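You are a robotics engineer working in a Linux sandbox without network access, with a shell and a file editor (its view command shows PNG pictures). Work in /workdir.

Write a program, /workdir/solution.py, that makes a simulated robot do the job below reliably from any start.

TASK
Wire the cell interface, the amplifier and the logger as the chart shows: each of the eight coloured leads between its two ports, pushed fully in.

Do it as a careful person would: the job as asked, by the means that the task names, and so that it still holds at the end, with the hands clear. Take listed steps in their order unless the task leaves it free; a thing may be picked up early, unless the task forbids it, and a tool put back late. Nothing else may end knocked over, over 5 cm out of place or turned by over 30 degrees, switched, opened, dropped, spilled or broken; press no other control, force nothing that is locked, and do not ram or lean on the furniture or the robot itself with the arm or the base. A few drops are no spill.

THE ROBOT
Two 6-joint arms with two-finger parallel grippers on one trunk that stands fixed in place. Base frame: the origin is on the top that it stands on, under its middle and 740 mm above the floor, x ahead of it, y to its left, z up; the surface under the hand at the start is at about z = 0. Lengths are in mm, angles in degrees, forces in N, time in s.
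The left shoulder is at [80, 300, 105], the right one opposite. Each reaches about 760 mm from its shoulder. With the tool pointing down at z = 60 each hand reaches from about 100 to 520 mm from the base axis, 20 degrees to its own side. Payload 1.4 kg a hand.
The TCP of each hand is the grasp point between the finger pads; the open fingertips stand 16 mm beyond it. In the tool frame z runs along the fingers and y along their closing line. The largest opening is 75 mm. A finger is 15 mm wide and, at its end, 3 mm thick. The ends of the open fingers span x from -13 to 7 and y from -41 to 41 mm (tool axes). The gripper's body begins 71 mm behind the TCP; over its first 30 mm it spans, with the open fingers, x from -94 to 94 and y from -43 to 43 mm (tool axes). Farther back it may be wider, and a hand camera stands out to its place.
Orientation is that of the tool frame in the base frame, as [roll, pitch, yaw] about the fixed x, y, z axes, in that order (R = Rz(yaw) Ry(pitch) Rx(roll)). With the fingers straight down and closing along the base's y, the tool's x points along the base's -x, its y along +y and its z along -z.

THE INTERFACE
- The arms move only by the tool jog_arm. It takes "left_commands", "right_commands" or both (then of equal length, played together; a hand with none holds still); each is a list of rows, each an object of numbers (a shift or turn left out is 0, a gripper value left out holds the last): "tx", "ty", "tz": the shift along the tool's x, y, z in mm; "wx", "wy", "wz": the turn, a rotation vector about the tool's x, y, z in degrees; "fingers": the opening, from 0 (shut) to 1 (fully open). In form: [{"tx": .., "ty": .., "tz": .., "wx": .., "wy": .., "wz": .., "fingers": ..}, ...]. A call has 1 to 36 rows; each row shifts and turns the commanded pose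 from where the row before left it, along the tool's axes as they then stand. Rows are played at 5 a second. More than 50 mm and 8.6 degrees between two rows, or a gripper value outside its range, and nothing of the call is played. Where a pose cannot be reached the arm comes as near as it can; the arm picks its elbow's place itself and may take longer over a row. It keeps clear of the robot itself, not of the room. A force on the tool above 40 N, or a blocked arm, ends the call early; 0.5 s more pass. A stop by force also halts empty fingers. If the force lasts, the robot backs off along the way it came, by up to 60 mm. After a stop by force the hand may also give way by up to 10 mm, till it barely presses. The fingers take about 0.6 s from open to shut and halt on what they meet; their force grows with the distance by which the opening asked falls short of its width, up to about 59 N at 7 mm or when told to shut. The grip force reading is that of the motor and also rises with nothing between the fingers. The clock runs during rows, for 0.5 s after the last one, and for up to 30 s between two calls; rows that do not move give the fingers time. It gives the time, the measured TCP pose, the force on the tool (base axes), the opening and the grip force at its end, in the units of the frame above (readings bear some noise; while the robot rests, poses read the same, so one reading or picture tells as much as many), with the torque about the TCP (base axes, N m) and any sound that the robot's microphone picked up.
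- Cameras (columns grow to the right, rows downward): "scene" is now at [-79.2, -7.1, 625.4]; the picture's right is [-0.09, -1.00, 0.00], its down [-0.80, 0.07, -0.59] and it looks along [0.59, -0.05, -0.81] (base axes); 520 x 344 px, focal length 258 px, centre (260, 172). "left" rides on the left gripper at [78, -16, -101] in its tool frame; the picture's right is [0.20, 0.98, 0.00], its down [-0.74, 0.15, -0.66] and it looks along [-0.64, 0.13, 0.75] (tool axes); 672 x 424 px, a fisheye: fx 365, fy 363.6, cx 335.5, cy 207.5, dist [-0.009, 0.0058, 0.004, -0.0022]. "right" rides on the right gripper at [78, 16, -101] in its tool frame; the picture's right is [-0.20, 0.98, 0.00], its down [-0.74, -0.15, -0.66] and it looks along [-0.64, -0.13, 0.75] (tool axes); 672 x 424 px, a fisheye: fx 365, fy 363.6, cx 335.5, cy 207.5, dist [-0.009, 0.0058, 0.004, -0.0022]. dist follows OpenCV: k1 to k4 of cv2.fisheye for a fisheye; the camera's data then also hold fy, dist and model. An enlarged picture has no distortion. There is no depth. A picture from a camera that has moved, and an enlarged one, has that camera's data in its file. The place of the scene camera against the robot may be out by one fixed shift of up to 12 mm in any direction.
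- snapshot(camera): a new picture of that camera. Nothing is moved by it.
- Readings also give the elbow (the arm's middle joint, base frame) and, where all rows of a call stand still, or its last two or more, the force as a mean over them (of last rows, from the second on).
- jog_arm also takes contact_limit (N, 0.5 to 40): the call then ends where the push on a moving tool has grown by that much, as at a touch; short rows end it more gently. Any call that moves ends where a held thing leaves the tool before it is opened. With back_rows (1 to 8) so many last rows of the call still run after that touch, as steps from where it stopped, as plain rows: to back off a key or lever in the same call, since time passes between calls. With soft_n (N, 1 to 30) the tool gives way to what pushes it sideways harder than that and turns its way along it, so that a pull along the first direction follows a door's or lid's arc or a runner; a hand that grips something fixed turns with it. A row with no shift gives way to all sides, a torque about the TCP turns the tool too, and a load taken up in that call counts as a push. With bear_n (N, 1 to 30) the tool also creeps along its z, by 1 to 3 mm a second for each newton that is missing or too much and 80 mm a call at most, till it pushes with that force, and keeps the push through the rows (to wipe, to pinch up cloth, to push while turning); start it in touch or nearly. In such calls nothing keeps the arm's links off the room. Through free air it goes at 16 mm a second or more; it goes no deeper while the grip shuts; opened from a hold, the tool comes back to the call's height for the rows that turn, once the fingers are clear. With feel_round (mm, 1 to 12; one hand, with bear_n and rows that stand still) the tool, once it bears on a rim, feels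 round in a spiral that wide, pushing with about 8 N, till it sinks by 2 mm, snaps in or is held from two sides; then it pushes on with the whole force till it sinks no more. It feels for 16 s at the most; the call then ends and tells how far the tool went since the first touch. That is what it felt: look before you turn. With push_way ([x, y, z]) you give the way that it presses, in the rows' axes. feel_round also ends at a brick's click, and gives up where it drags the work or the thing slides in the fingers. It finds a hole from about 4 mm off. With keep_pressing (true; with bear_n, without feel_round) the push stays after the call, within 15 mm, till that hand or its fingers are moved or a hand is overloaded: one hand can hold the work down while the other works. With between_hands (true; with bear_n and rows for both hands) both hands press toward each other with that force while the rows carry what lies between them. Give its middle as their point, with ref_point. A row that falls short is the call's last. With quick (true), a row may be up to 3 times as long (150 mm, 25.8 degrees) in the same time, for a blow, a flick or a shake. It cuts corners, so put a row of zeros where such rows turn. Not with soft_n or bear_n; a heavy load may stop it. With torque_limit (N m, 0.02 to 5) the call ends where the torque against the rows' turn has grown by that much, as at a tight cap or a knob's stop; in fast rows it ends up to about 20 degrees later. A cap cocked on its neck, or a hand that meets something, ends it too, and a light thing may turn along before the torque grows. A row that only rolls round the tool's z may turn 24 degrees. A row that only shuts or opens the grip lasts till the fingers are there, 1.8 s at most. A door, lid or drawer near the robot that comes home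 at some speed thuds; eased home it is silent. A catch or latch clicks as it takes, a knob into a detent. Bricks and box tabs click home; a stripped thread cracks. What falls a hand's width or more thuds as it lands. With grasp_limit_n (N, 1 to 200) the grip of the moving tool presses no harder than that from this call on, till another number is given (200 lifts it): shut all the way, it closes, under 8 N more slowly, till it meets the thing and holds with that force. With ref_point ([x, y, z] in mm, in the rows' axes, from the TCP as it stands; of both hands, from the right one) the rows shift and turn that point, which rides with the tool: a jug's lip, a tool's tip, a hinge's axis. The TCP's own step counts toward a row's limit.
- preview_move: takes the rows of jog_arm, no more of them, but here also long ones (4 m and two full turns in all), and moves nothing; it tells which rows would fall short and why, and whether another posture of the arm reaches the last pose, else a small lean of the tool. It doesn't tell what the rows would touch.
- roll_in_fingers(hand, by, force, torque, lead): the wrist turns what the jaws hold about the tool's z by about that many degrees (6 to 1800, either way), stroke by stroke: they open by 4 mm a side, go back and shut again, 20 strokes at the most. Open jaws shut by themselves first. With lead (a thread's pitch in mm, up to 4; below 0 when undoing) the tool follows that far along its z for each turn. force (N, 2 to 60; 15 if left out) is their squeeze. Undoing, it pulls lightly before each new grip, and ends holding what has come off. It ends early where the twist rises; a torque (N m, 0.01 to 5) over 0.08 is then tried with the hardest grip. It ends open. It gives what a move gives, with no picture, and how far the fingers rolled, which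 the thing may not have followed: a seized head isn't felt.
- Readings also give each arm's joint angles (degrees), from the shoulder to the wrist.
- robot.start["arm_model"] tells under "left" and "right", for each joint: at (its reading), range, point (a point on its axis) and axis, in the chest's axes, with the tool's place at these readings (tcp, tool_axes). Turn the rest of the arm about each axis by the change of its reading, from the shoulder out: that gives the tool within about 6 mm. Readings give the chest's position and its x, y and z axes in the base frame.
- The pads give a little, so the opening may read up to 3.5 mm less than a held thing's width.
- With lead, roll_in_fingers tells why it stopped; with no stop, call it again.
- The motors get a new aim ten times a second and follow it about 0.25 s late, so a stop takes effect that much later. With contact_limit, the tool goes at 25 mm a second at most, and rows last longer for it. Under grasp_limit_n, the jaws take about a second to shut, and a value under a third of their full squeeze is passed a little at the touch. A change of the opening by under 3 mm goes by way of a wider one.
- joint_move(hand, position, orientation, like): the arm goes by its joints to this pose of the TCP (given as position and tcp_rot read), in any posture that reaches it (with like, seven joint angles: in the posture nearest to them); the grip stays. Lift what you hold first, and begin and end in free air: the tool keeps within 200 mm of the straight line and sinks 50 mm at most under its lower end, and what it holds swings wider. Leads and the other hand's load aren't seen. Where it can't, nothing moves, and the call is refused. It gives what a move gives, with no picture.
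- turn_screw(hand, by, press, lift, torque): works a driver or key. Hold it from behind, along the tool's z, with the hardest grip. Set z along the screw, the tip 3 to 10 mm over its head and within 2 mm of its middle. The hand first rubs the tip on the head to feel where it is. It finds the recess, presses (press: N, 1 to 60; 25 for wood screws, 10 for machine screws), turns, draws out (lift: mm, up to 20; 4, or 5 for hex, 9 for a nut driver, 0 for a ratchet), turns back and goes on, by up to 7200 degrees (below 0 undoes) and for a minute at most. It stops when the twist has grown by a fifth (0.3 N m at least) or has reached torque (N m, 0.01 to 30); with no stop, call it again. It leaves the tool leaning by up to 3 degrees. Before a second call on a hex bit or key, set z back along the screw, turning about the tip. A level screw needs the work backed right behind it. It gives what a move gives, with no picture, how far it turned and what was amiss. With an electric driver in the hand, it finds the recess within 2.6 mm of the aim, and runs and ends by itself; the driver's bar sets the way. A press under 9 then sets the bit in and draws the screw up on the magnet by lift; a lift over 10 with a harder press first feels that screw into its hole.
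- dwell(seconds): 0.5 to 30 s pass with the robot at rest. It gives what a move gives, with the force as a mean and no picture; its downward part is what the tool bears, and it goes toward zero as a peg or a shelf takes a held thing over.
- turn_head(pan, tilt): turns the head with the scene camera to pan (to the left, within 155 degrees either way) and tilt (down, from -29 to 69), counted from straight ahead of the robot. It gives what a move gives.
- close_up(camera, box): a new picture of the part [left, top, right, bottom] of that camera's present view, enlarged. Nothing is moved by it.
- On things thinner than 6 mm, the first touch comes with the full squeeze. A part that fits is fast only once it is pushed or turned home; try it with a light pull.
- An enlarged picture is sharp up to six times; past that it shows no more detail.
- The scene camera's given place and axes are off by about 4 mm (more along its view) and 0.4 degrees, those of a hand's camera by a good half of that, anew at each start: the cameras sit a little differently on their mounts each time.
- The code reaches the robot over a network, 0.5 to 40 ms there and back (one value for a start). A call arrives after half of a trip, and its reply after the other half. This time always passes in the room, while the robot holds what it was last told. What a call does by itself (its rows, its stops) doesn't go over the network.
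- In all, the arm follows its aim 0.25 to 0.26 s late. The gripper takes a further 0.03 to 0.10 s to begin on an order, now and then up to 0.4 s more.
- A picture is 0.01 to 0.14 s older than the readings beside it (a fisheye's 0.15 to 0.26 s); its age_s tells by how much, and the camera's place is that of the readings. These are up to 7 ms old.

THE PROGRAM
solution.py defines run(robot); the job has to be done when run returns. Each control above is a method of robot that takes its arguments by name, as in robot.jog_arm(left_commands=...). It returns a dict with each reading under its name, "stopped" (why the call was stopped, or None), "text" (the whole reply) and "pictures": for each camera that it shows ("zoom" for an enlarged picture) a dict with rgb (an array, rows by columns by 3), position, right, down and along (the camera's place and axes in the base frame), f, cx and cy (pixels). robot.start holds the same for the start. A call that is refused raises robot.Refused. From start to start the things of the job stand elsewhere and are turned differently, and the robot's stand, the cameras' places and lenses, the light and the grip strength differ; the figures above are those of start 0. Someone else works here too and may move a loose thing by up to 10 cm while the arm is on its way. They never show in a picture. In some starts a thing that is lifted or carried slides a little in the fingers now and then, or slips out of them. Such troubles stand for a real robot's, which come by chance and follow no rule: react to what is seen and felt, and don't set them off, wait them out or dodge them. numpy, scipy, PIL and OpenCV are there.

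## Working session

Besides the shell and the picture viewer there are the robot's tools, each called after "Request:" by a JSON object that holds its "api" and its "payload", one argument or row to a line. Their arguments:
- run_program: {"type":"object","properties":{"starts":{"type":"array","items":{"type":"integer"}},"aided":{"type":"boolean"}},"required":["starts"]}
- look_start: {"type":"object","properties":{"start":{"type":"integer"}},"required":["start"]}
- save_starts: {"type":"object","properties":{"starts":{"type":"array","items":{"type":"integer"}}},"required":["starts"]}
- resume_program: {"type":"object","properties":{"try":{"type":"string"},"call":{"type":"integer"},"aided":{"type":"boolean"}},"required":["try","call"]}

Start 0 reads:
t: 0.0
left_position: [399.3, 297.8, 120.4]
left_tcp_rot: [-179.8, 0.3, -179.9]
left_ft_force: [-1.9, -0.3, -0.2]
left_wrist_torque: [-0.01, -0.02, 0.0]
left_gripper_width: 74.9
left_finger_force: 0.0
left_joint angles: [0.2, 24.7, 0.0, 75.3, 79.7, 89.8, 0.3]
left_elbow: [190.1, 299.2, 345.0]
right_position: [398.4, -298.3, 130.9]
right_tcp_rot: [179.9, 0.1, 179.9]
right_ft_force: [-0.6, -0.2, -0.1]
right_wrist_torque: [0.01, -0.01, 0.01]
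right_gripper_width: 74.9
right_finger_force: 0.0
right_joint angles: [0.2, 24.9, 0.0, 72.8, 82.2, 89.9, 0.3]
right_elbow: [191.0, -300.0, 345.0]
chest position: [0.0, 0.0, 104.9]
chest axes: [[1.0, 0.0, 0.0], [0.0, 1.0, 0.0], [0.0, 0.0, 1.0]]
head pan, tilt: [-5.1, 53.8]
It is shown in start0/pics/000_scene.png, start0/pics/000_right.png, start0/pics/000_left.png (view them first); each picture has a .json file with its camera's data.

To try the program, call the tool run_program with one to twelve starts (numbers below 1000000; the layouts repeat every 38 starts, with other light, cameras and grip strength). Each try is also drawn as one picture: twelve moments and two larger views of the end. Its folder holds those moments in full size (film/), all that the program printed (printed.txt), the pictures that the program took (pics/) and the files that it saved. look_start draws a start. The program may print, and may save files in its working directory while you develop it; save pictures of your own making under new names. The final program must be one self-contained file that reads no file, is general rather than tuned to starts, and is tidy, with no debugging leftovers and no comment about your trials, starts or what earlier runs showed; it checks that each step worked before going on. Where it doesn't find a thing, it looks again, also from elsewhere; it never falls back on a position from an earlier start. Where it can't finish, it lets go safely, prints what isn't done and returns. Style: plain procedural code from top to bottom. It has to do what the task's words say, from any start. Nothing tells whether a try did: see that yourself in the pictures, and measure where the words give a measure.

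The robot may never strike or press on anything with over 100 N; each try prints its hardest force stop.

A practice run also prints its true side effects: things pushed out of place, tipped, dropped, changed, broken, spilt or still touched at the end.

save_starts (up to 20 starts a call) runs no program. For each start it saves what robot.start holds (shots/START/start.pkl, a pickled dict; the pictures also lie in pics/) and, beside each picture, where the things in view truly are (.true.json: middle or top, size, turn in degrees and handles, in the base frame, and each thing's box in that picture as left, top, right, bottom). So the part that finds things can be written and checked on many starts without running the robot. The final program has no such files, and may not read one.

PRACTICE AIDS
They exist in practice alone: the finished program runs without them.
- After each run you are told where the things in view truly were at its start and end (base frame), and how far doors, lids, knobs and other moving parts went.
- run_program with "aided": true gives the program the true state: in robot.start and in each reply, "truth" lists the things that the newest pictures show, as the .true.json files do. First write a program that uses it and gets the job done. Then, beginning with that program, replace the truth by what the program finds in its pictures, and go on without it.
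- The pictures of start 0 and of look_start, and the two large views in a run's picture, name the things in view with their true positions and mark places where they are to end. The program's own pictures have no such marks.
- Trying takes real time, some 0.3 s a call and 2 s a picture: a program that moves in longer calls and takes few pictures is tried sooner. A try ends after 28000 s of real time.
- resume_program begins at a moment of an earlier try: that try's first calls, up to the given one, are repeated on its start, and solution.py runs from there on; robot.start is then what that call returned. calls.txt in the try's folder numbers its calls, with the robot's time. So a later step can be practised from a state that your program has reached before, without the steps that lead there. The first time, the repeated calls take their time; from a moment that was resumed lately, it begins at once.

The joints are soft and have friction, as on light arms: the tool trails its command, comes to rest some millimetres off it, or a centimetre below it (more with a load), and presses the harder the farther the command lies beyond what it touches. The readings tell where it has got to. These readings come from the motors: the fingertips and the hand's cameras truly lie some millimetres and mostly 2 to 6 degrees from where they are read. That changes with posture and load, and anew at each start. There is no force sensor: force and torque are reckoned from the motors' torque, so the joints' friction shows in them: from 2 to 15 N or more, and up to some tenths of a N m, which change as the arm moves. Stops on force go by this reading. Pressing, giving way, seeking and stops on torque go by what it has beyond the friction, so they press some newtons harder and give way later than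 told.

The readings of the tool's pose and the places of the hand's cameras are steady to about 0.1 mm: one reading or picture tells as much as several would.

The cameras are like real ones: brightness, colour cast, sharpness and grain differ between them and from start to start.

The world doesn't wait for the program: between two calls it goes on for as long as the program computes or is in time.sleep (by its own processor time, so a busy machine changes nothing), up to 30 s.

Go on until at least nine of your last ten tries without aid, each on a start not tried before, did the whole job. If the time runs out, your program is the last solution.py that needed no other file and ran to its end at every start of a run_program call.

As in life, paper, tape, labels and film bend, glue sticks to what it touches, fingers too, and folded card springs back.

```bash
cd /workdir; ls -laR . | head -50; cat start0/pics/*.json; nproc; free -g; python3 -c "import cv2, scipy, numpy, sys; print(cv2.__version__, scipy.__version__, numpy.__version__, sys.version)"; pip list 2>/dev/null
```

```text
.:
total 16
drwxr-xr-x  4 agent agent 4096 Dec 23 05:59 .
drwxr-xr-x 22 root  root  4096 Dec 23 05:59 ..
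drwxr-xr-x  2 agent agent 4096 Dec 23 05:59 pics
drwxr-xr-x  3 agent agent 4096 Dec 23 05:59 start0

./pics:
total 8
drwxr-xr-x 2 agent agent 4096 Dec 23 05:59 .
drwxr-xr-x 4 agent agent 4096 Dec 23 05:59 ..

./start0:
total 12
drwxr-xr-x 3 agent agent 4096 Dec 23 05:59 .
drwxr-xr-x 4 agent agent 4096 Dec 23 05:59 ..
drwxr-xr-x 2 agent agent 4096 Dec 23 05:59 pics

./start0/pics:
total 960
drwxr-xr-x 2 agent agent   4096 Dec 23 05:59 .
drwxr-xr-x 3 agent agent   4096 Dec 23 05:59 ..
-rw-r--r-- 1 agent agent    271 Jan  1  1970 000_left.json
-rw-r--r-- 1 agent agent 354763 Jan  1  1970 000_left.png
-rw-r--r-- 1 agent agent    270 Jan  1  1970 000_right.json
-rw-r--r-- 1 agent agent 323482 Jan  1  1970 000_right.png
-rw-r--r-- 1 agent agent    195 Jan  1  1970 000_scene.json
-rw-r--r-- 1 agent agent 279835 Jan  1  1970 000_scene.png
{"position": [320.6, 282.3, 220.7], "right": [-0.2055, 0.9787, -0.0048], "down": [0.7341, 0.1573, 0.6606], "along": [0.6472, 0.1321, -0.7507], "f": 365.0, "cx": 335.5, "cy": 207.5, "fy": 363.6, "dist": [-0.009, 0.0058, 0.004, -0.0022], "model": "fisheye", "age_s": 0.248}{"position": [319.8, -282.4, 231.0], "right": [0.2035, 0.9791, 0.0029], "down": [0.7367, -0.155, 0.6582], "along": [0.645, -0.1318, -0.7528], "f": 365.0, "cx": 335.5, "cy": 207.5, "fy": 363.6, "dist": [-0.009, 0.0058, 0.004, -0.0022], "model": "fisheye", "age_s": 0.181}{"position": [-79.2, -7.1, 625.4], "right": [-0.0885, -0.9961, 0.0], "down": [-0.8039, 0.0714, -0.5904], "along": [0.5881, -0.0522, -0.8071], "f": 257.5, "cx": 260.0, "cy": 172.0, "age_s": 0.039}2
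               total        used        free      shared  buff/cache   available
Mem:               3           0           3           0           0           3
Swap:              0           0           0
4.12.0 1.16.1 2.3.5 3.13.15 (main, Aug  5 2026, 12:25:43) [GCC 15.3.0]
```

View /workdir/start0/pics/000_scene.png

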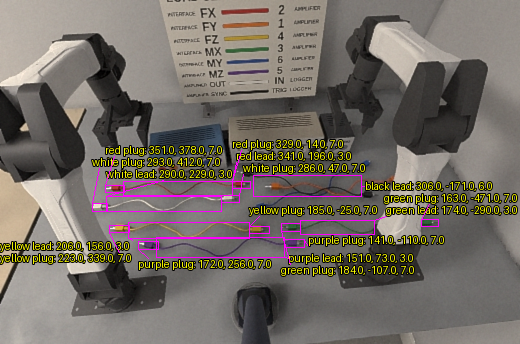

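View /workdir/start0/pics/000_right.png

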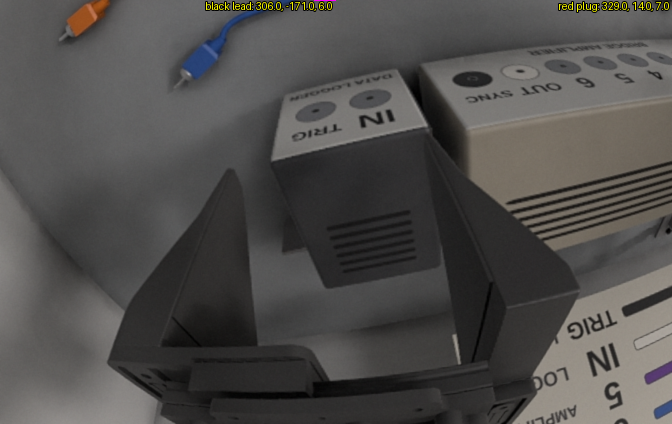

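View /workdir/start0/pics/000_left.png

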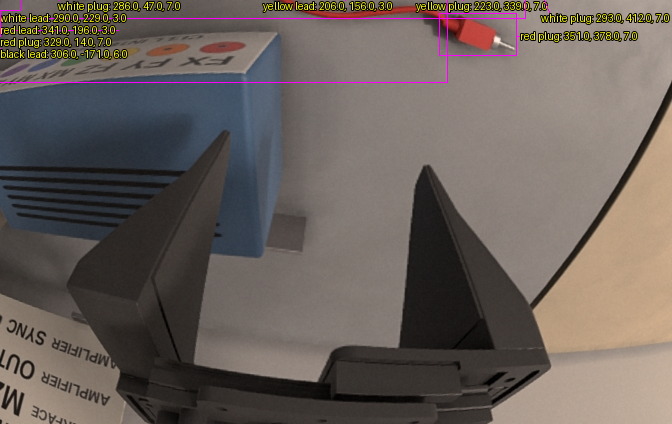

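Request:
{"api": "save_starts", "payload": {
  "starts": [0,1,2,3,4,5,6,7,8,9,10,11,12,13,14,15,16,17,18,19]
}}

```text
shots/0: start.pkl, pics/000_scene.true.json, pics/000_right.true.json, pics/000_left.true.json
shots/1: start.pkl, pics/000_scene.true.json, pics/000_right.true.json, pics/000_left.true.json
shots/2: start.pkl, pics/000_scene.true.json, pics/000_right.true.json, pics/000_left.true.json
shots/3: start.pkl, pics/000_scene.true.json, pics/000_right.true.json, pics/000_left.true.json
shots/4: start.pkl, pics/000_scene.true.json, pics/000_right.true.json, pics/000_left.true.json
shots/5: start.pkl, pics/000_scene.true.json, pics/000_right.true.json, pics/000_left.true.json
shots/6: start.pkl, pics/000_scene.true.json, pics/000_right.true.json, pics/000_left.true.json
shots/7: start.pkl, pics/000_scene.true.json, pics/000_right.true.json, pics/000_left.true.json
shots/8: start.pkl, pics/000_scene.true.json, pics/000_right.true.json, pics/000_left.true.json
shots/9: start.pkl, pics/000_scene.true.json, pics/000_right.true.json, pics/000_left.true.json
shots/10: start.pkl, pics/000_scene.true.json, pics/000_right.true.json, pics/000_left.true.json
shots/11: start.pkl, pics/000_scene.true.json, pics/000_right.true.json, pics/000_left.true.json
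shots/12: start.pkl, pics/000_scene.true.json, pics/000_right.true.json, pics/000_left.true.json
shots/13: start.pkl, pics/000_scene.true.json, pics/000_right.true.json, pics/000_left.true.json
shots/14: start.pkl, pics/000_scene.true.json, pics/000_right.true.json, pics/000_left.true.json
shots/15: start.pkl, pics/000_scene.true.json, pics/000_right.true.json, pics/000_left.true.json
shots/16: start.pkl, pics/000_scene.true.json, pics/000_right.true.json, pics/000_left.true.json
shots/17: start.pkl, pics/000_scene.true.json, pics/000_right.true.json, pics/000_left.true.json
shots/18: start.pkl, pics/000_scene.true.json, pics/000_right.true.json, pics/000_left.true.json
shots/19: start.pkl, pics/000_scene.true.json, pics/000_right.true.json, pics/000_left.true.json
```

Request:
{"api": "look_start", "payload": {
  "start": 1
}}

```text
t: 0.0
left_position: [396.4, 297.8, 131.5]
left_tcp_rot: [-179.8, -0.3, -179.9]
left_ft_force: [-0.9, -0.5, 0.1]
left_wrist_torque: [-0.01, 0.03, 0.01]
left_gripper_width: 74.9
left_finger_force: 0.0
left_joint angles: [0.3, 24.9, 0.0, 72.7, 82.7, 89.8, 0.4]
left_elbow: [191.0, 298.9, 344.0]
right_position: [397.7, -297.8, 130.7]
right_tcp_rot: [179.8, -0.1, 179.9]
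right_ft_force: [-0.8, 0.2, 0.1]
right_wrist_torque: [-0.01, 0.03, -0.01]
right_gripper_width: 74.9
right_finger_force: 0.1
right_joint angles: [0.2, 24.9, 0.0, 72.8, 82.3, 89.8, 0.4]
right_elbow: [191.2, -299.1, 344.9]
chest position: [0.1, 0.1, 105.1]
chest axes: [[1.0, 0.0, 0.0], [0.0, 1.0, 0.0], [0.0, 0.0, 1.0]]
head pan, tilt: [-6.1, 50.2]
pictures: runs/002_start1/pics/000_scene.png, runs/002_start1/pics/000_right.png, runs/002_start1/pics/000_left.png
```

```bash
cd /workdir; cat shots/0/pics/000_scene.true.json; echo; python3 -c "
import pickle
d=pickle.load(open('shots/0/start.pkl','rb'))
for k,v in d.items():
    if k=='pictures':
        for c,p in v.items(): print(c,{a:(b if a!='rgb' else b.shape) for a,b in p.items()})
    else: print(k,repr(v))
"; ls shots/0/pics
```

```text
{"time_s": 0.0, "things": [{"name": "yellow lead", "centre": [206.0, 156.0, 3.0], "corners": [[188.0, -1.0, 7.0], [188.0, -1.0, 7.0], [221.0, 315.0, 7.0], [221.0, 315.0, 7.0]], "top_z": 7.0, "box": [128, 222, 249, 238]}, {"name": "yellow plug", "centre": [223.0, 339.0, 7.0], "size": [14.0, 14.0, 51.0], "yaw": -78.0, "tilt": 90, "foot_top_z": [0.0, 14.0], "box": [109, 225, 129, 232]}, {"name": "yellow plug", "centre": [185.0, -25.0, 7.0], "size": [14.0, 14.0, 51.0], "yaw": -112.0, "tilt": 90, "foot_top_z": [0.0, 14.0], "box": [249, 226, 269, 233]}, {"name": "purple lead", "centre": [151.0, 73.0, 3.0], "corners": [[161.0, 231.0, 7.0], [143.0, -87.0, 7.0], [143.0, -87.0, 7.0], [165.0, 234.0, 7.0]], "top_z": 7.0, "box": [156, 237, 284, 257]}, {"name": "purple plug", "centre": [172.0, 256.0, 7.0], "size": [14.0, 14.0, 51.0], "yaw": 147.0, "tilt": 90, "foot_top_z": [0.0, 14.0], "box": [138, 241, 158, 249]}, {"name": "purple plug", "centre": [141.0, -110.0, 7.0], "size": [14.0, 14.0, 51.0],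 "yaw": -177.0, "tilt": 90, "foot_top_z": [0.0, 14.0], "box": [284, 239, 304, 247]}, {"name": "white lead", "centre": [290.0, 229.0, 3.0], "corners": [[292.0, 389.0, 7.0], [286.0, 71.0, 7.0], [286.0, 71.0, 7.0], [292.0, 389.0, 7.0]], "top_z": 7.0, "box": [106, 196, 221, 211]}, {"name": "white plug", "centre": [293.0, 412.0, 7.0], "size": [14.0, 14.0, 51.0], "yaw": -70.0, "tilt": 90, "foot_top_z": [0.0, 14.0], "box": [92, 203, 107, 211]}, {"name": "white plug", "centre": [286.0, 47.0, 7.0], "size": [14.0, 14.0, 51.0], "yaw": -106.0, "tilt": 90, "foot_top_z": [0.0, 14.0], "box": [221, 195, 239, 202]}, {"name": "red lead", "centre": [341.0, 196.0, 3.0], "corners": [[331.0, 37.0, 7.0], [331.0, 37.0, 7.0], [349.0, 355.0, 7.0], [349.0, 355.0, 7.0]], "top_z": 7.0, "box": [123, 181, 232, 195]}, {"name": "red plug", "centre": [351.0, 378.0, 7.0], "size": [14.0, 14.0, 51.0], "yaw": -76.0, "tilt": 90, "foot_top_z": [0.0, 14.0], "box": [105, 185, 124, 192]}, {"name": "red plug", "centre": [329.0, 14.0, 7.0], "size": [14.0, 14.0, 51.0], "yaw": -113.0, "tilt": 90, "foot_top_z": [0.0, 14.0], "box": [232, 181, 250, 188]}, {"name": "green lead", "centre": [174.0, -290.0, 3.0], "corners": [[164.0, -448.0, 7.0], [164.0, -448.0, 7.0], [183.0, -130.0, 7.0], [183.0, -130.0, 7.0]], "top_z": 7.0, "box": [300, 220, 374, 234]}, {"name": "green plug", "centre": [184.0, -107.0, 7.0], "size": [14.0, 14.0, 51.0], "yaw": -72.0, "tilt": 90, "foot_top_z": [0.0, 14.0], "box": [281, 223, 300, 231]}, {"name": "green plug", "centre": [163.0, -471.0, 7.0], "size": [14.0, 14.0, 51.0], "yaw": -109.0, "tilt": 90, "foot_top_z": [0.0, 14.0], "box": [421, 219, 438, 226]}, {"name": "black lead", "centre": [306.0, -171.0, 6.0], "corners": [[263.0, -322.0, 8.0], [263.0, -322.0, 8.0], [360.0, -22.0, 7.0], [360.0, -22.0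, 7.0]], "top_z": 10.0, "box": [253, 175, 361, 196]}]}
stopped None
text 't: 0.0\nleft_position: [399.3, 297.8, 120.4]\nleft_tcp_rot: [-179.8, 0.3, -179.9]\nleft_ft_force: [-1.9, -0.3, -0.2]\nleft_wrist_torque: [-0.01, -0.02, 0.0]\nleft_gripper_width: 74.9\nleft_finger_force: 0.0\nleft_joint angles: [0.2, 24.7, 0.0, 75.3, 79.7, 89.8, 0.3]\nleft_elbow: [190.1, 299.2, 345.0]\nright_position: [398.4, -298.3, 130.9]\nright_tcp_rot: [179.9, 0.1, 179.9]\nright_ft_force: [-0.6, -0.2, -0.1]\nright_wrist_torque: [0.01, -0.01, 0.01]\nright_gripper_width: 74.9\nright_finger_force: 0.0\nright_joint angles: [0.2, 24.9, 0.0, 72.8, 82.2, 89.9, 0.3]\nright_elbow: [191.0, -300.0, 345.0]\nchest position: [0.0, 0.0, 104.9]\nchest axes: [[1.0, 0.0, 0.0], [0.0, 1.0, 0.0], [0.0, 0.0, 1.0]]\nhead pan, tilt: [-5.1, 53.8]'
t 0.0
left_position [399.3, 297.8, 120.4]
left_tcp_rot [-179.8, 0.3, -179.9]
left_ft_force [-1.9, -0.3, -0.2]
left_wrist_torque [-0.01, -0.02, 0.0]
left_gripper_width 74.9
left_finger_force 0.0
left_joint angles [0.2, 24.7, 0.0, 75.3, 79.7, 89.8, 0.3]
left_elbow [190.1, 299.2, 345.0]
right_position [398.4, -298.3, 130.9]
right_tcp_rot [179.9, 0.1, 179.9]
right_ft_force [-0.6, -0.2, -0.1]
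right_wrist_torque [0.01, -0.01, 0.01]
right_gripper_width 74.9
right_finger_force 0.0
right_joint angles [0.2, 24.9, 0.0, 72.8, 82.2, 89.9, 0.3]
right_elbow [191.0, -300.0, 345.0]
chest position [0.0, 0.0, 104.9]
chest axes [[1.0, 0.0, 0.0], [0.0, 1.0, 0.0], [0.0, 0.0, 1.0]]
head pan, tilt [-5.1, 53.8]
scene {'position': array([-79.2,  -7.1, 625.4]), 'right': array([-0.0885, -0.9961,  0.    ]), 'down': array([-0.8039,  0.0714, -0.5904]), 'along': array([ 0.5881, -0.0522, -0.8071]), 'f': 257.5, 'cx': 260.0, 'cy': 172.0, 'age_s': 0.039, 'rgb': (344, 520, 3)}
right {'position': array([ 319.8, -282.4,  231. ]), 'right': array([0.2035, 0.9791, 0.0029]), 'down': array([ 0.7367, -0.155 ,  0.6582]), 'along': array([ 0.645 , -0.1318, -0.7528]), 'f': 365.0, 'cx': 335.5, 'cy': 207.5, 'fy': 363.6, 'dist': array([-0.009 ,  0.0058,  0.004 , -0.0022]), 'model': 'fisheye', 'age_s': 0.181, 'rgb': (424, 672, 3)}
left {'position': array([320.6, 282.3, 220.7]), 'right': array([-0.2055,  0.9787, -0.0048]), 'down': array([0.7341, 0.1573, 0.6606]), 'along': array([ 0.6472,  0.1321, -0.7507]), 'f': 365.0, 'cx': 335.5, 'cy': 207.5, 'fy': 363.6, 'dist': array([-0.009 ,  0.0058,  0.004 , -0.0022]), 'model': 'fisheye', 'age_s': 0.248, 'rgb': (424, 672, 3)}
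arm_model {'left': {'at': [0.24, 24.71, 0.0, 75.35, 79.66, 89.79, 0.3], 'range': [[-148.0, 173.0], [-88.0, 118.0], [0.0, 0.0], [2.0, 175.0], [-88.0, 88.0], [2.0, 178.0], [-118.0, 118.0]], 'point': [[60.0, 300.0, -40.9], [80.0, 299.9, 0.0], [80.0, 299.9, 0.0], [190.4, 299.4, 239.9], [442.1, 298.4, 256.1], [481.9, 298.2, 182.3], [442.6, 298.3, 146.8]], 'axis': [[0.0, 0.0, -1.0], [0.0042, 1.0, 0.0], [0.0, 0.0, 0.0], [0.0042, 1.0, 0.0], [0.0042, 1.0, 0.0], [1.0, -0.0042, 0.0048], [-0.0048, 0.0036, 1.0]], 'slides': [False, False, False, False, False, False, False], 'tcp': [399.2, 297.7, 15.6], 'tool_axes': [[-1.0, -0.001, -0.0048], [-0.001, 1.0, -0.0036], [0.0048, -0.0036, -1.0]]}, 'right': {'at': [0.18, 24.89, 0.0, 72.81, 82.22, 89.85, 0.28], 'range': [[-148.0, 173.0], [-88.0, 118.0], [0.0, 0.0], [2.0, 175.0], [-88.0, 88.0], [2.0, 178.0], [-118.0, 118.0]], 'point': [[60.0, -300.0, -40.9], [80.0, -299.9, 0.0], [80.0, -299.9, 0.0], [191.1, -299.6, 239.5], [441.9, -298.8, 266.2], [481.5, -298.6, 192.2], [442.1, -298.7, 156.9]], 'axis': [[0.0, 0.0, 1.0], [-0.0032, 1.0, 0.0], [0.0, 0.0, 0.0], [-0.0032, 1.0, 0.0], [-0.0032, 1.0, 0.0], [-1.0, -0.0032, -0.0015], [0.0015, 0.0025, -1.0]], 'slides': [False, False, False, False, False, False, False], 'tcp': [398.3, -298.3, 25.8], 'tool_axes': [[-1.0, 0.0017, -0.0015], [0.0017, 1.0, 0.0025], [0.0015, 0.0025, -1.0]]}}
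000_left.json
000_left.png
000_left.true.json
000_right.json
000_right.png
000_right.true.json
000_scene.json
000_scene.png
000_scene.true.json
```

View /workdir/runs/002_start1/pics/000_scene.png

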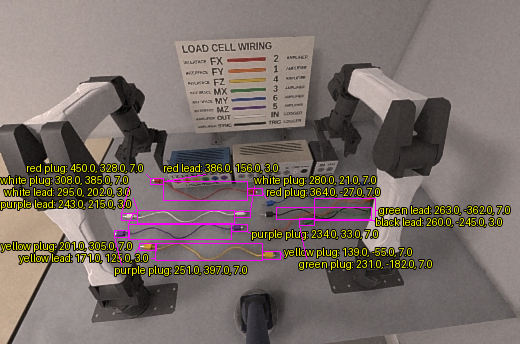

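Request:
{"api": "save_starts", "payload": {
  "starts": [20,21,22,23,24,25,26,27,28,29,30,31,32,33,34,35,36,37]
}}

```text
shots/20: start.pkl, pics/000_scene.true.json, pics/000_right.true.json, pics/000_left.true.json
shots/21: start.pkl, pics/000_scene.true.json, pics/000_right.true.json, pics/000_left.true.json
shots/22: start.pkl, pics/000_scene.true.json, pics/000_right.true.json, pics/000_left.true.json
shots/23: start.pkl, pics/000_scene.true.json, pics/000_right.true.json, pics/000_left.true.json
shots/24: start.pkl, pics/000_scene.true.json, pics/000_right.true.json, pics/000_left.true.json
shots/25: start.pkl, pics/000_scene.true.json, pics/000_right.true.json, pics/000_left.true.json
shots/26: start.pkl, pics/000_scene.true.json, pics/000_right.true.json, pics/000_left.true.json
shots/27: start.pkl, pics/000_scene.true.json, pics/000_right.true.json, pics/000_left.true.json
shots/28: start.pkl, pics/000_scene.true.json, pics/000_right.true.json, pics/000_left.true.json
shots/29: start.pkl, pics/000_scene.true.json, pics/000_right.true.json, pics/000_left.true.json
shots/30: start.pkl, pics/000_scene.true.json, pics/000_right.true.json, pics/000_left.true.json
shots/31: start.pkl, pics/000_scene.true.json, pics/000_right.true.json, pics/000_left.true.json
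shots/32: start.pkl, pics/000_scene.true.json, pics/000_right.true.json, pics/000_left.true.json
shots/33: start.pkl, pics/000_scene.true.json, pics/000_right.true.json, pics/000_left.true.json
shots/34: start.pkl, pics/000_scene.true.json, pics/000_right.true.json, pics/000_left.true.json
shots/35: start.pkl, pics/000_scene.true.json, pics/000_right.true.json, pics/000_left.true.json
shots/36: start.pkl, pics/000_scene.true.json, pics/000_right.true.json, pics/000_left.true.json
shots/37: start.pkl, pics/000_scene.true.json, pics/000_right.true.json, pics/000_left.true.json
```

```bash
cd /workdir; mkdir -p tmp; python3 -c "
import cv2, numpy as np
for k in range(0,38,6):
    ims=[cv2.resize(cv2.imread(f'shots/{i%38}/pics/000_scene.png')[0:290,40:480],None,fx=1.6,fy=1.6,interpolation=cv2.INTER_CUBIC) for i in range(k,k+6)]
    cv2.imwrite(f'tmp/m{k}.png',np.vstack([np.hstack(ims[j:j+2]) for j in (0,2,4)]))
"
python3 -c "
import json,glob
names=set()
for i in range(38):
    for c in ['scene','left','right']:
        for t in json.load(open(f'/workdir/shots/{i}/pics/000_{c}.true.json'))['things']: names.add(t['name'])
print(names)
"
```

```text
{'white lead', 'purple plug', 'green plug', 'purple lead', 'yellow plug', 'green lead', 'black plug', 'yellow lead', 'red plug', 'white plug', 'red lead', 'black lead'}
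```

View /workdir/tmp/m0.png

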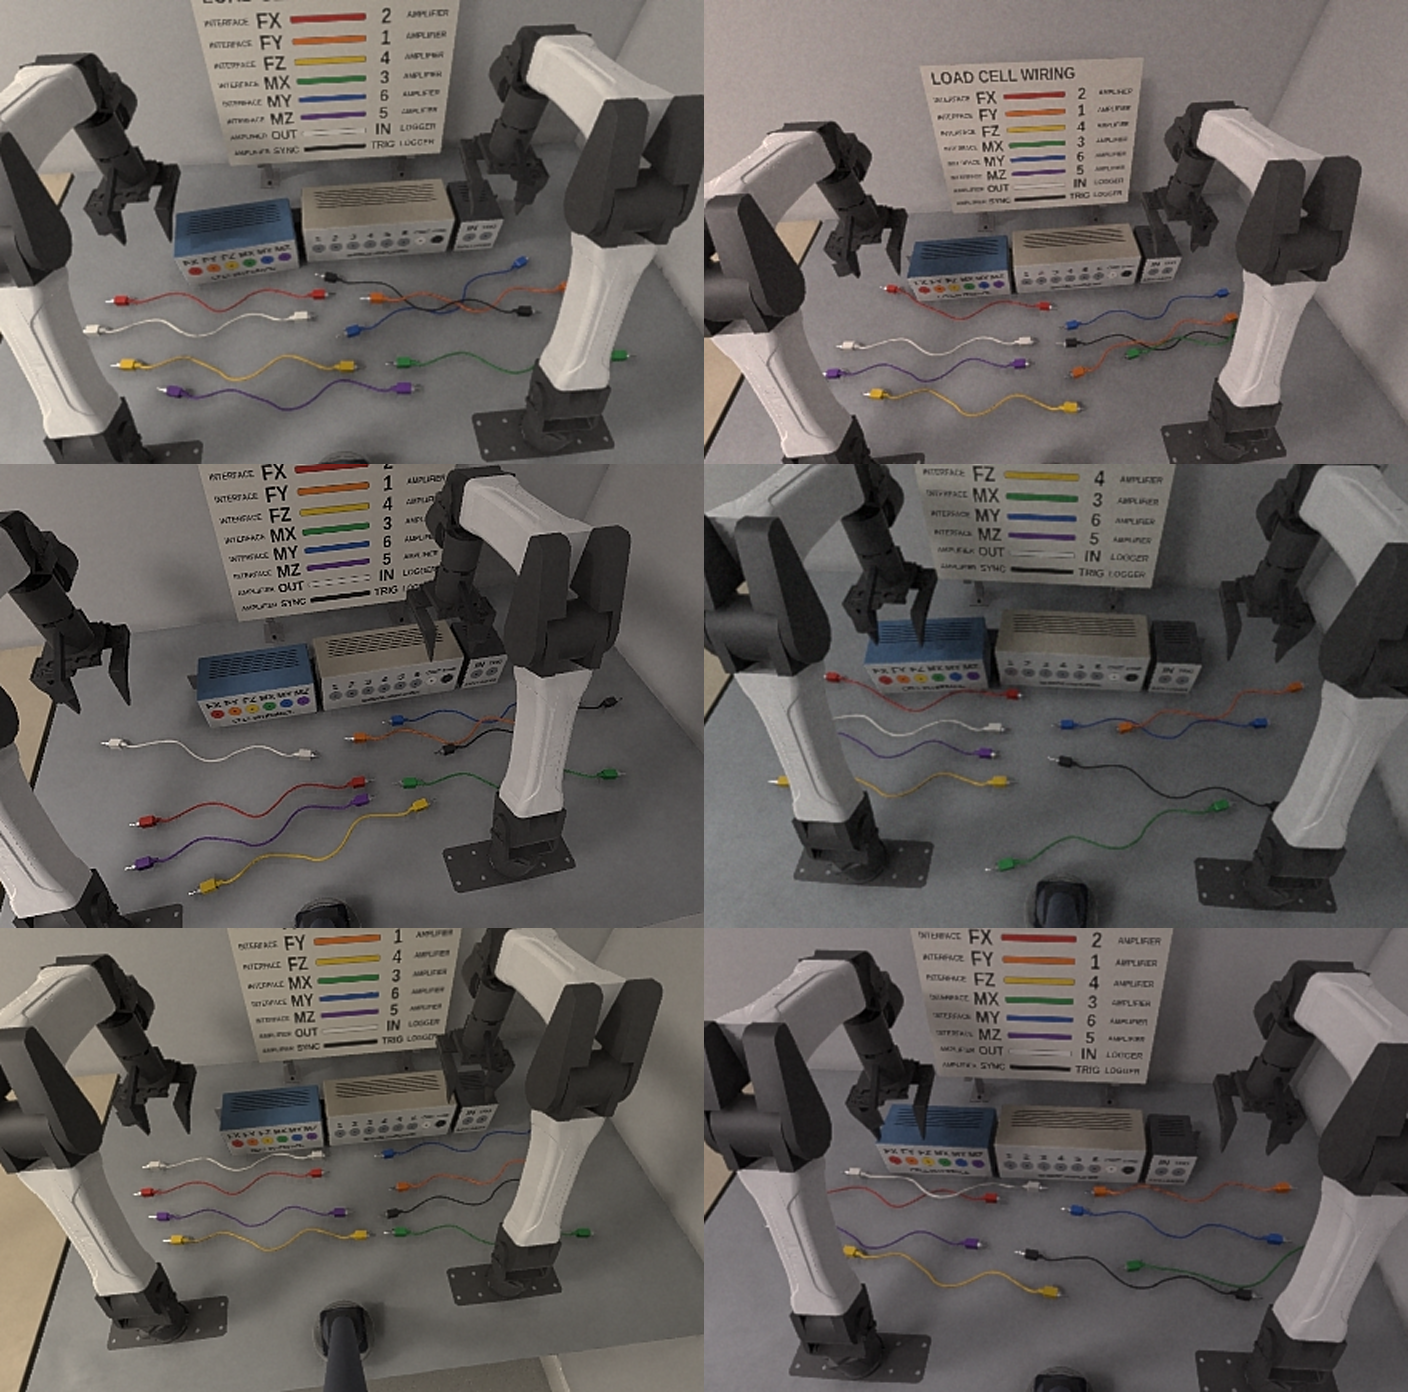

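View /workdir/tmp/m6.png

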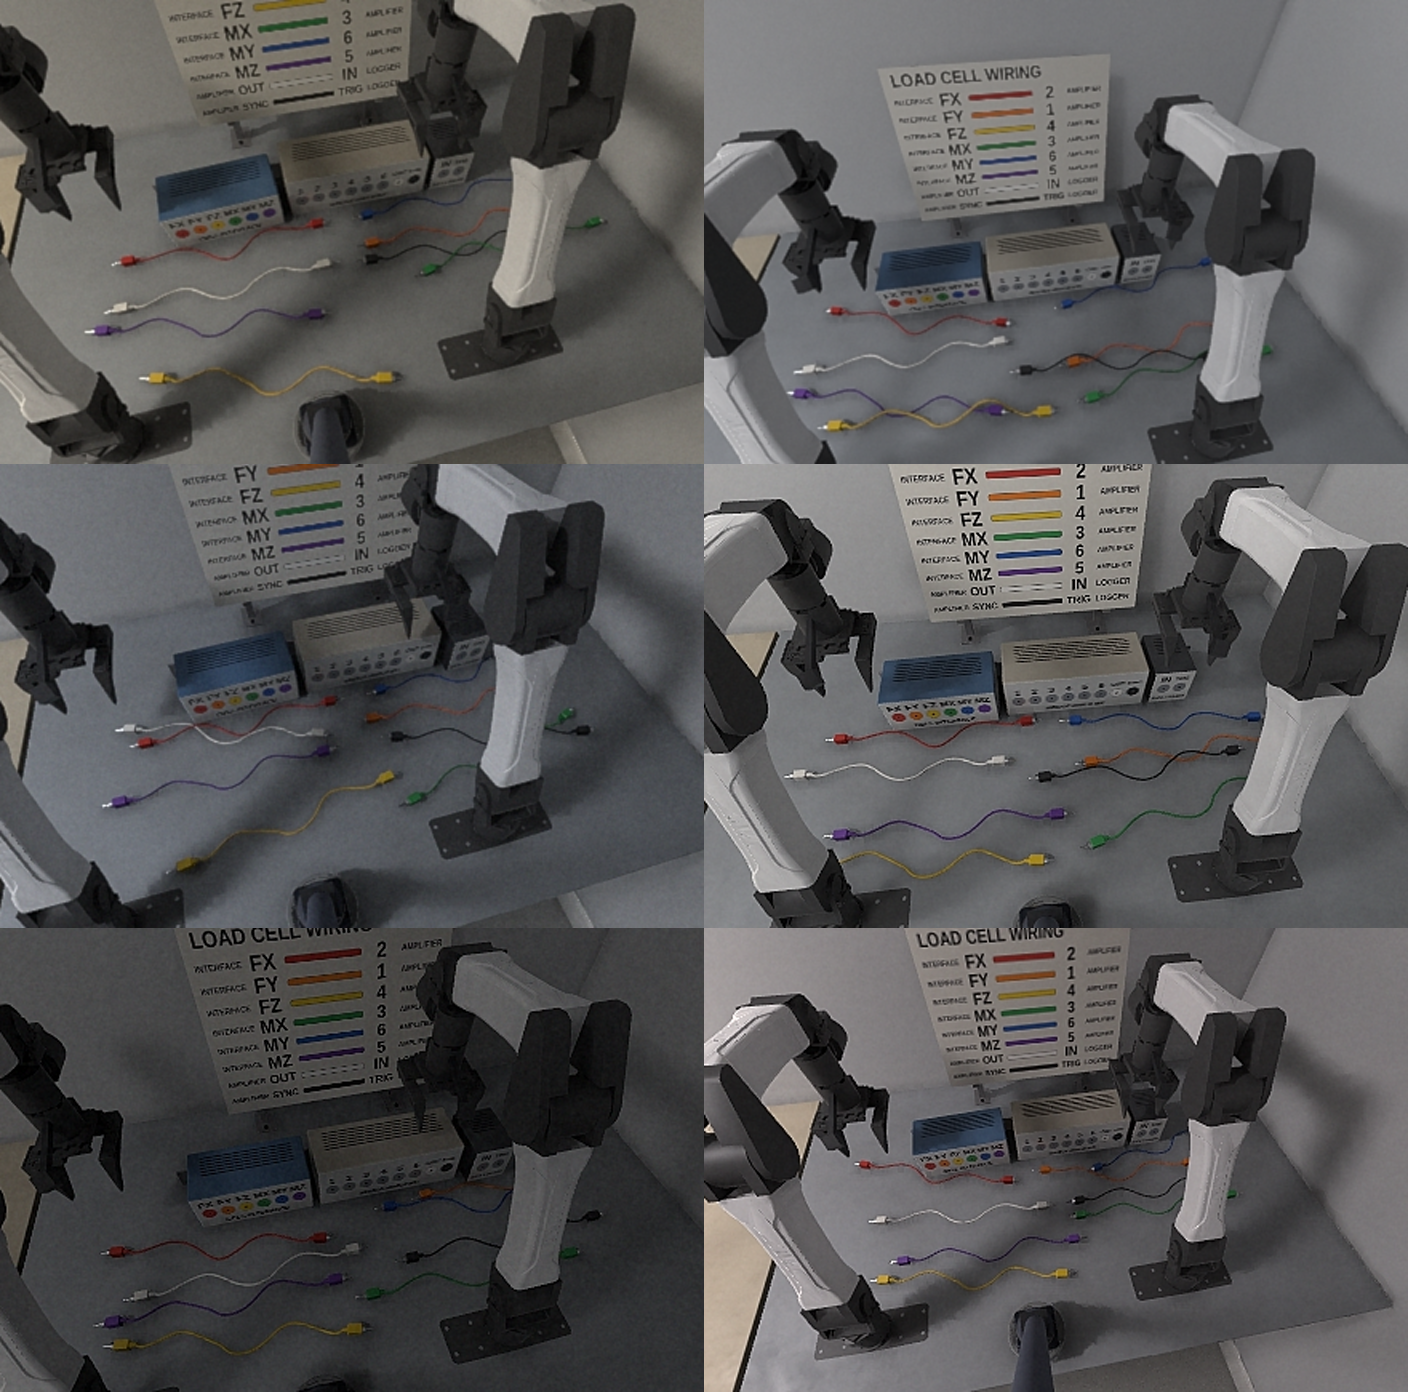

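```bash
cd /workdir; python3 -c "
import cv2, numpy as np
def g(i):
    im=cv2.imread(f'shots/{i%38}/pics/000_scene.png')[0:300,40:480].astype(float)
    im=np.clip(im*120/np.median(im),0,255).astype(np.uint8)
    cv2.putText(im,str(i),(5,20),0,0.7,(0,255,255),2)
    return im
for k in (12,24):
    ims=[g(i) for i in range(k,k+16)]
    cv2.imwrite(f'tmp/n{k}.png',np.vstack([np.hstack(ims[j:j+4]) for j in (0,4,8,12)][:3 if k==12 else 4]))
"
python3 -c "
import json,glob
for i in range(38):
    s={}
    for c in ['scene','left','right']:
        for t in json.load(open(f'/workdir/shots/{i}/pics/000_{c}.true.json'))['things']:
            if 'plug' in t['name']: s[(t['name'][:3],)+tuple(int(x) for x in t['centre'])]=t['yaw']
    print(i,' '.join(f'{k[0]}({k[1]},{k[2]},{k[3]})' for k,v in sorted(s.items())))
"
```

```text
0 gre(163,-471,7) gre(184,-107,7) pur(141,-110,7) pur(172,256,7) red(329,14,7) red(351,378,7) whi(286,47,7) whi(293,412,7) yel(185,-25,7) yel(223,339,7)
1 gre(231,-182,7) gre(319,-536,7) pur(234,33,7) pur(251,397,7) red(364,-27,7) red(450,328,7) whi(280,21,7) whi(308,385,7) yel(139,-55,7) yel(201,305,7)
2 gre(163,-539,7) gre(218,-178,7) pur(163,264,7) pur(202,-99,7) red(234,264,7) red(236,-100,7) whi(310,-17,7) whi(407,335,7) yel(108,165,7) yel(173,-194,7)
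3 gre(64,89,7) gre(181,-257,7) pur(252,138,7) pur(268,503,7) red(383,105,7) red(403,470,7) whi(304,128,7) whi(304,493,7) yel(178,471,7) yel(200,106,7)
4 gre(130,-486,7) gre(177,-124,7) pur(234,-21,7) pur(269,342,7) red(331,384,7) red(336,19,7) whi(382,13,7) whi(400,378,7) yel(179,-57,7) yel(213,307,7)
5 gre(226,-110,7) gre(305,-466,7) pur(255,161,7) pur(271,526,7) red(354,506,7) red(355,141,7) whi(386,63,7) whi(401,428,7) yel(171,17,7) yel(229,378,7)
6 gre(222,-227,7) gre(249,-586,7) pur(187,-20,7) pur(244,340,7) red(375,304,7) red(376,-61,7) whi(278,310,7) whi(281,-55,7) yel(53,-104,7) yel(140,251,7)
7 gre(161,-118,7) gre(195,-481,7) pur(167,44,7) pur(260,397,7) red(348,20,7) red(439,374,7) whi(304,28,7) whi(304,393,7) yel(151,-39,7) yel(189,324,7)
8 gre(134,-186,7) gre(225,-542,7) pur(261,297,7) pur(268,-68,7) red(370,255,7) red(374,-106,7) whi(305,-66,7) whi(410,282,7) yel(125,197,7) yel(187,-163,7)
9 bla(259,-17,7) gre(129,-90,7) gre(226,-442,7) pur(186,-40,7) pur(190,325,7) red(385,362,7) red(387,-3,7) whi(301,54,7) whi(313,419,7) yel(111,0,7)
10 gre(152,-471,7) gre(161,-106,7) pur(200,-61,7) pur(212,304,7) red(285,-52,7) red(342,309,7) whi(246,262,7) whi(249,-103,7) yel(110,-73,7) yel(172,287,7)
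11 gre(222,-491,7) gre(229,-126,7) pur(175,-108,7) pur(188,256,7) red(351,15,7) red(460,366,7) whi(267,-54,7) whi(292,310,7) yel(103,-70,7) yel(153,292,7)
12 bla(190,70,7) gre(213,-96,7) gre(325,-443,7) pur(221,79,7) pur(249,447,7) red(263,92,7) whi(285,476,7) whi(302,111,7) yel(195,152,7) yel(215,508,7)
13 bla(217,89,7) gre(199,-77,7) gre(287,-431,7) pur(143,117,7) pur(259,466,7) red(291,95,7) whi(383,129,7) whi(394,494,7) yel(130,449,7) yel(131,84,7)
14 bla(378,-180,7) gre(186,-181,7) gre(296,-529,7) pur(127,-39,7) pur(187,321,7) red(334,367,7) red(353,5,7) whi(285,7,7) whi(381,363,7) yel(187,31,7)
15 gre(245,-289,7) gre(325,-639,7) pur(173,281,7) pur(251,-76,7) red(335,278,7) red(375,-85,7) whi(290,297,7) whi(314,-67,7) yel(115,-163,7) yel(120,202,7)
16 bla(252,-57,7) gre(150,0,7) pur(257,457,7) pur(265,93,7) red(337,46,7) red(347,411,7) whi(377,52,7) whi(377,417,7) yel(97,18,7) yel(213,364,7)
17 gre(203,-12,7) gre(242,-367,7) pur(130,10,7) pur(245,355,7) red(335,19,7) red(429,372,7) whi(312,100,7) whi(377,459,7) yel(113,-96,7) yel(187,260,7)
18 gre(231,-222,7) gre(232,-587,7) pur(248,-89,7) pur(253,276,7) red(368,-102,7) red(426,259,7) whi(191,-178,7) whi(191,187,7) yel(120,-154,7) yel(153,209,7)
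19 bla(204,-29,7) gre(155,-62,7) pur(157,35,7) pur(255,387,7) red(341,272,7) red(383,-91,7) whi(302,61,7) whi(309,425,7) yel(96,-24,7) yel(196,327,7)
20 bla(227,-60,7) gre(185,-25,7) gre(203,-390,7) pur(260,53,7) pur(261,418,7) red(341,31,7) red(374,395,7) whi(294,418,7) whi(298,53,7) yel(135,-9,7)
21 gre(162,-37,7) gre(217,-398,7) pur(244,399,7) pur(261,30,7) red(335,366,7) red(344,2,7) whi(180,40,7) whi(295,383,7) yel(190,347,7) yel(226,-17,7)
22 gre(137,-557,7) gre(215,-201,7) pur(163,261,7) pur(257,-92,7) red(351,-61,7) red(437,293,7) whi(309,302,7) whi(314,-63,7) yel(109,-131,7) yel(126,233,7)
23 bla(251,-155,7) gre(180,14,7) pur(228,-6,7) pur(249,359,7) red(323,399,7) red(328,34,7) whi(380,58,7) whi(445,417,7) yel(168,-75,7) yel(212,290,7)
24 gre(181,-518,7) gre(203,-154,7) pur(258,-41,7) pur(265,324,7) red(373,18,7) red(492,363,7) whi(305,323,7) whi(308,-42,7) yel(115,-90,7) yel(220,259,7)
25 bla(238,-111,7) gre(186,-76,7) gre(197,-441,7) pur(226,18,7) pur(231,372,7) red(382,-57,7) red(409,307,7) whi(180,-2,7) whi(295,345,7) yel(130,-35,7)
26 gre(166,-106,7) gre(170,-471,7) pur(194,293,7) pur(238,-69,7) red(353,-54,7) red(437,302,7) whi(296,-41,7) whi(310,324,7) yel(93,152,7) yel(140,-210,7)
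27 bla(219,-93,7) gre(236,-362,7) gre(311,-13,7) pur(176,-2,7) red(350,19,7) red(358,384,7) whi(251,8,7) whi(276,372,7) yel(110,-92,7) yel(133,272,7)
28 gre(214,-363,7) gre(222,2,7) pur(150,-45,7) pur(262,302,7) red(341,441,7) red(343,76,7) whi(276,30,7) whi(288,395,7) yel(162,59,7) yel(202,421,7)
29 gre(222,-364,7) gre(251,0,7) pur(381,-94,7) pur(386,271,7) red(324,423,7) red(332,58,7) whi(293,355,7) whi(294,-10,7) yel(93,-23,7) yel(206,324,7)
30 bla(184,-113,7) gre(144,-188,7) gre(160,-552,7) pur(202,8,7) red(281,382,7) red(311,19,7) whi(237,382,7) whi(257,17,7) yel(50,-89,7) yel(147,263,7)
31 bla(240,21,7) gre(146,-260,7) gre(253,89,7) pur(154,13,7) red(350,161,7) red(435,516,7) whi(306,135,7) whi(389,490,7) yel(136,113,7) yel(192,471,7)
32 gre(165,-152,7) gre(174,-517,7) pur(262,-32,7) pur(262,333,7) red(373,-50,7) red(459,305,7) whi(297,360,7) whi(306,-5,7) yel(221,-72,7) yel(224,293,7)
33 gre(145,-516,7) gre(216,-158,7) pur(239,272,7) pur(270,-91,7) red(370,-57,7) red(444,300,7) whi(307,-61,7) whi(309,304,7) yel(76,-138,7) yel(127,223,7)
34 gre(129,-147,7) gre(192,-507,7) pur(161,-72,7) pur(163,293,7) red(361,-78,7) red(364,287,7) whi(252,346,7) whi(276,-18,7) yel(197,320,7) yel(205,-45,7)
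35 gre(223,-85,7) gre(256,-446,7) pur(252,465,7) pur(258,100,7) red(328,85,7) red(367,448,7) whi(294,78,7) whi(305,443,7) yel(120,117,7) yel(199,473,7)
36 gre(223,-161,7) gre(228,203,7) pur(116,152,7) pur(160,514,7) red(347,599,7) red(355,234,7) whi(264,611,7) whi(303,248,7) yel(111,537,7) yel(168,177,7)
37 gre(216,-589,7) gre(247,-225,7) pur(171,323,7) pur(187,-40,7) red(338,-3,7) red(374,360,7) whi(286,-21,7) whi(293,344,7) yel(107,-104,7) yel(217,239,7)
```

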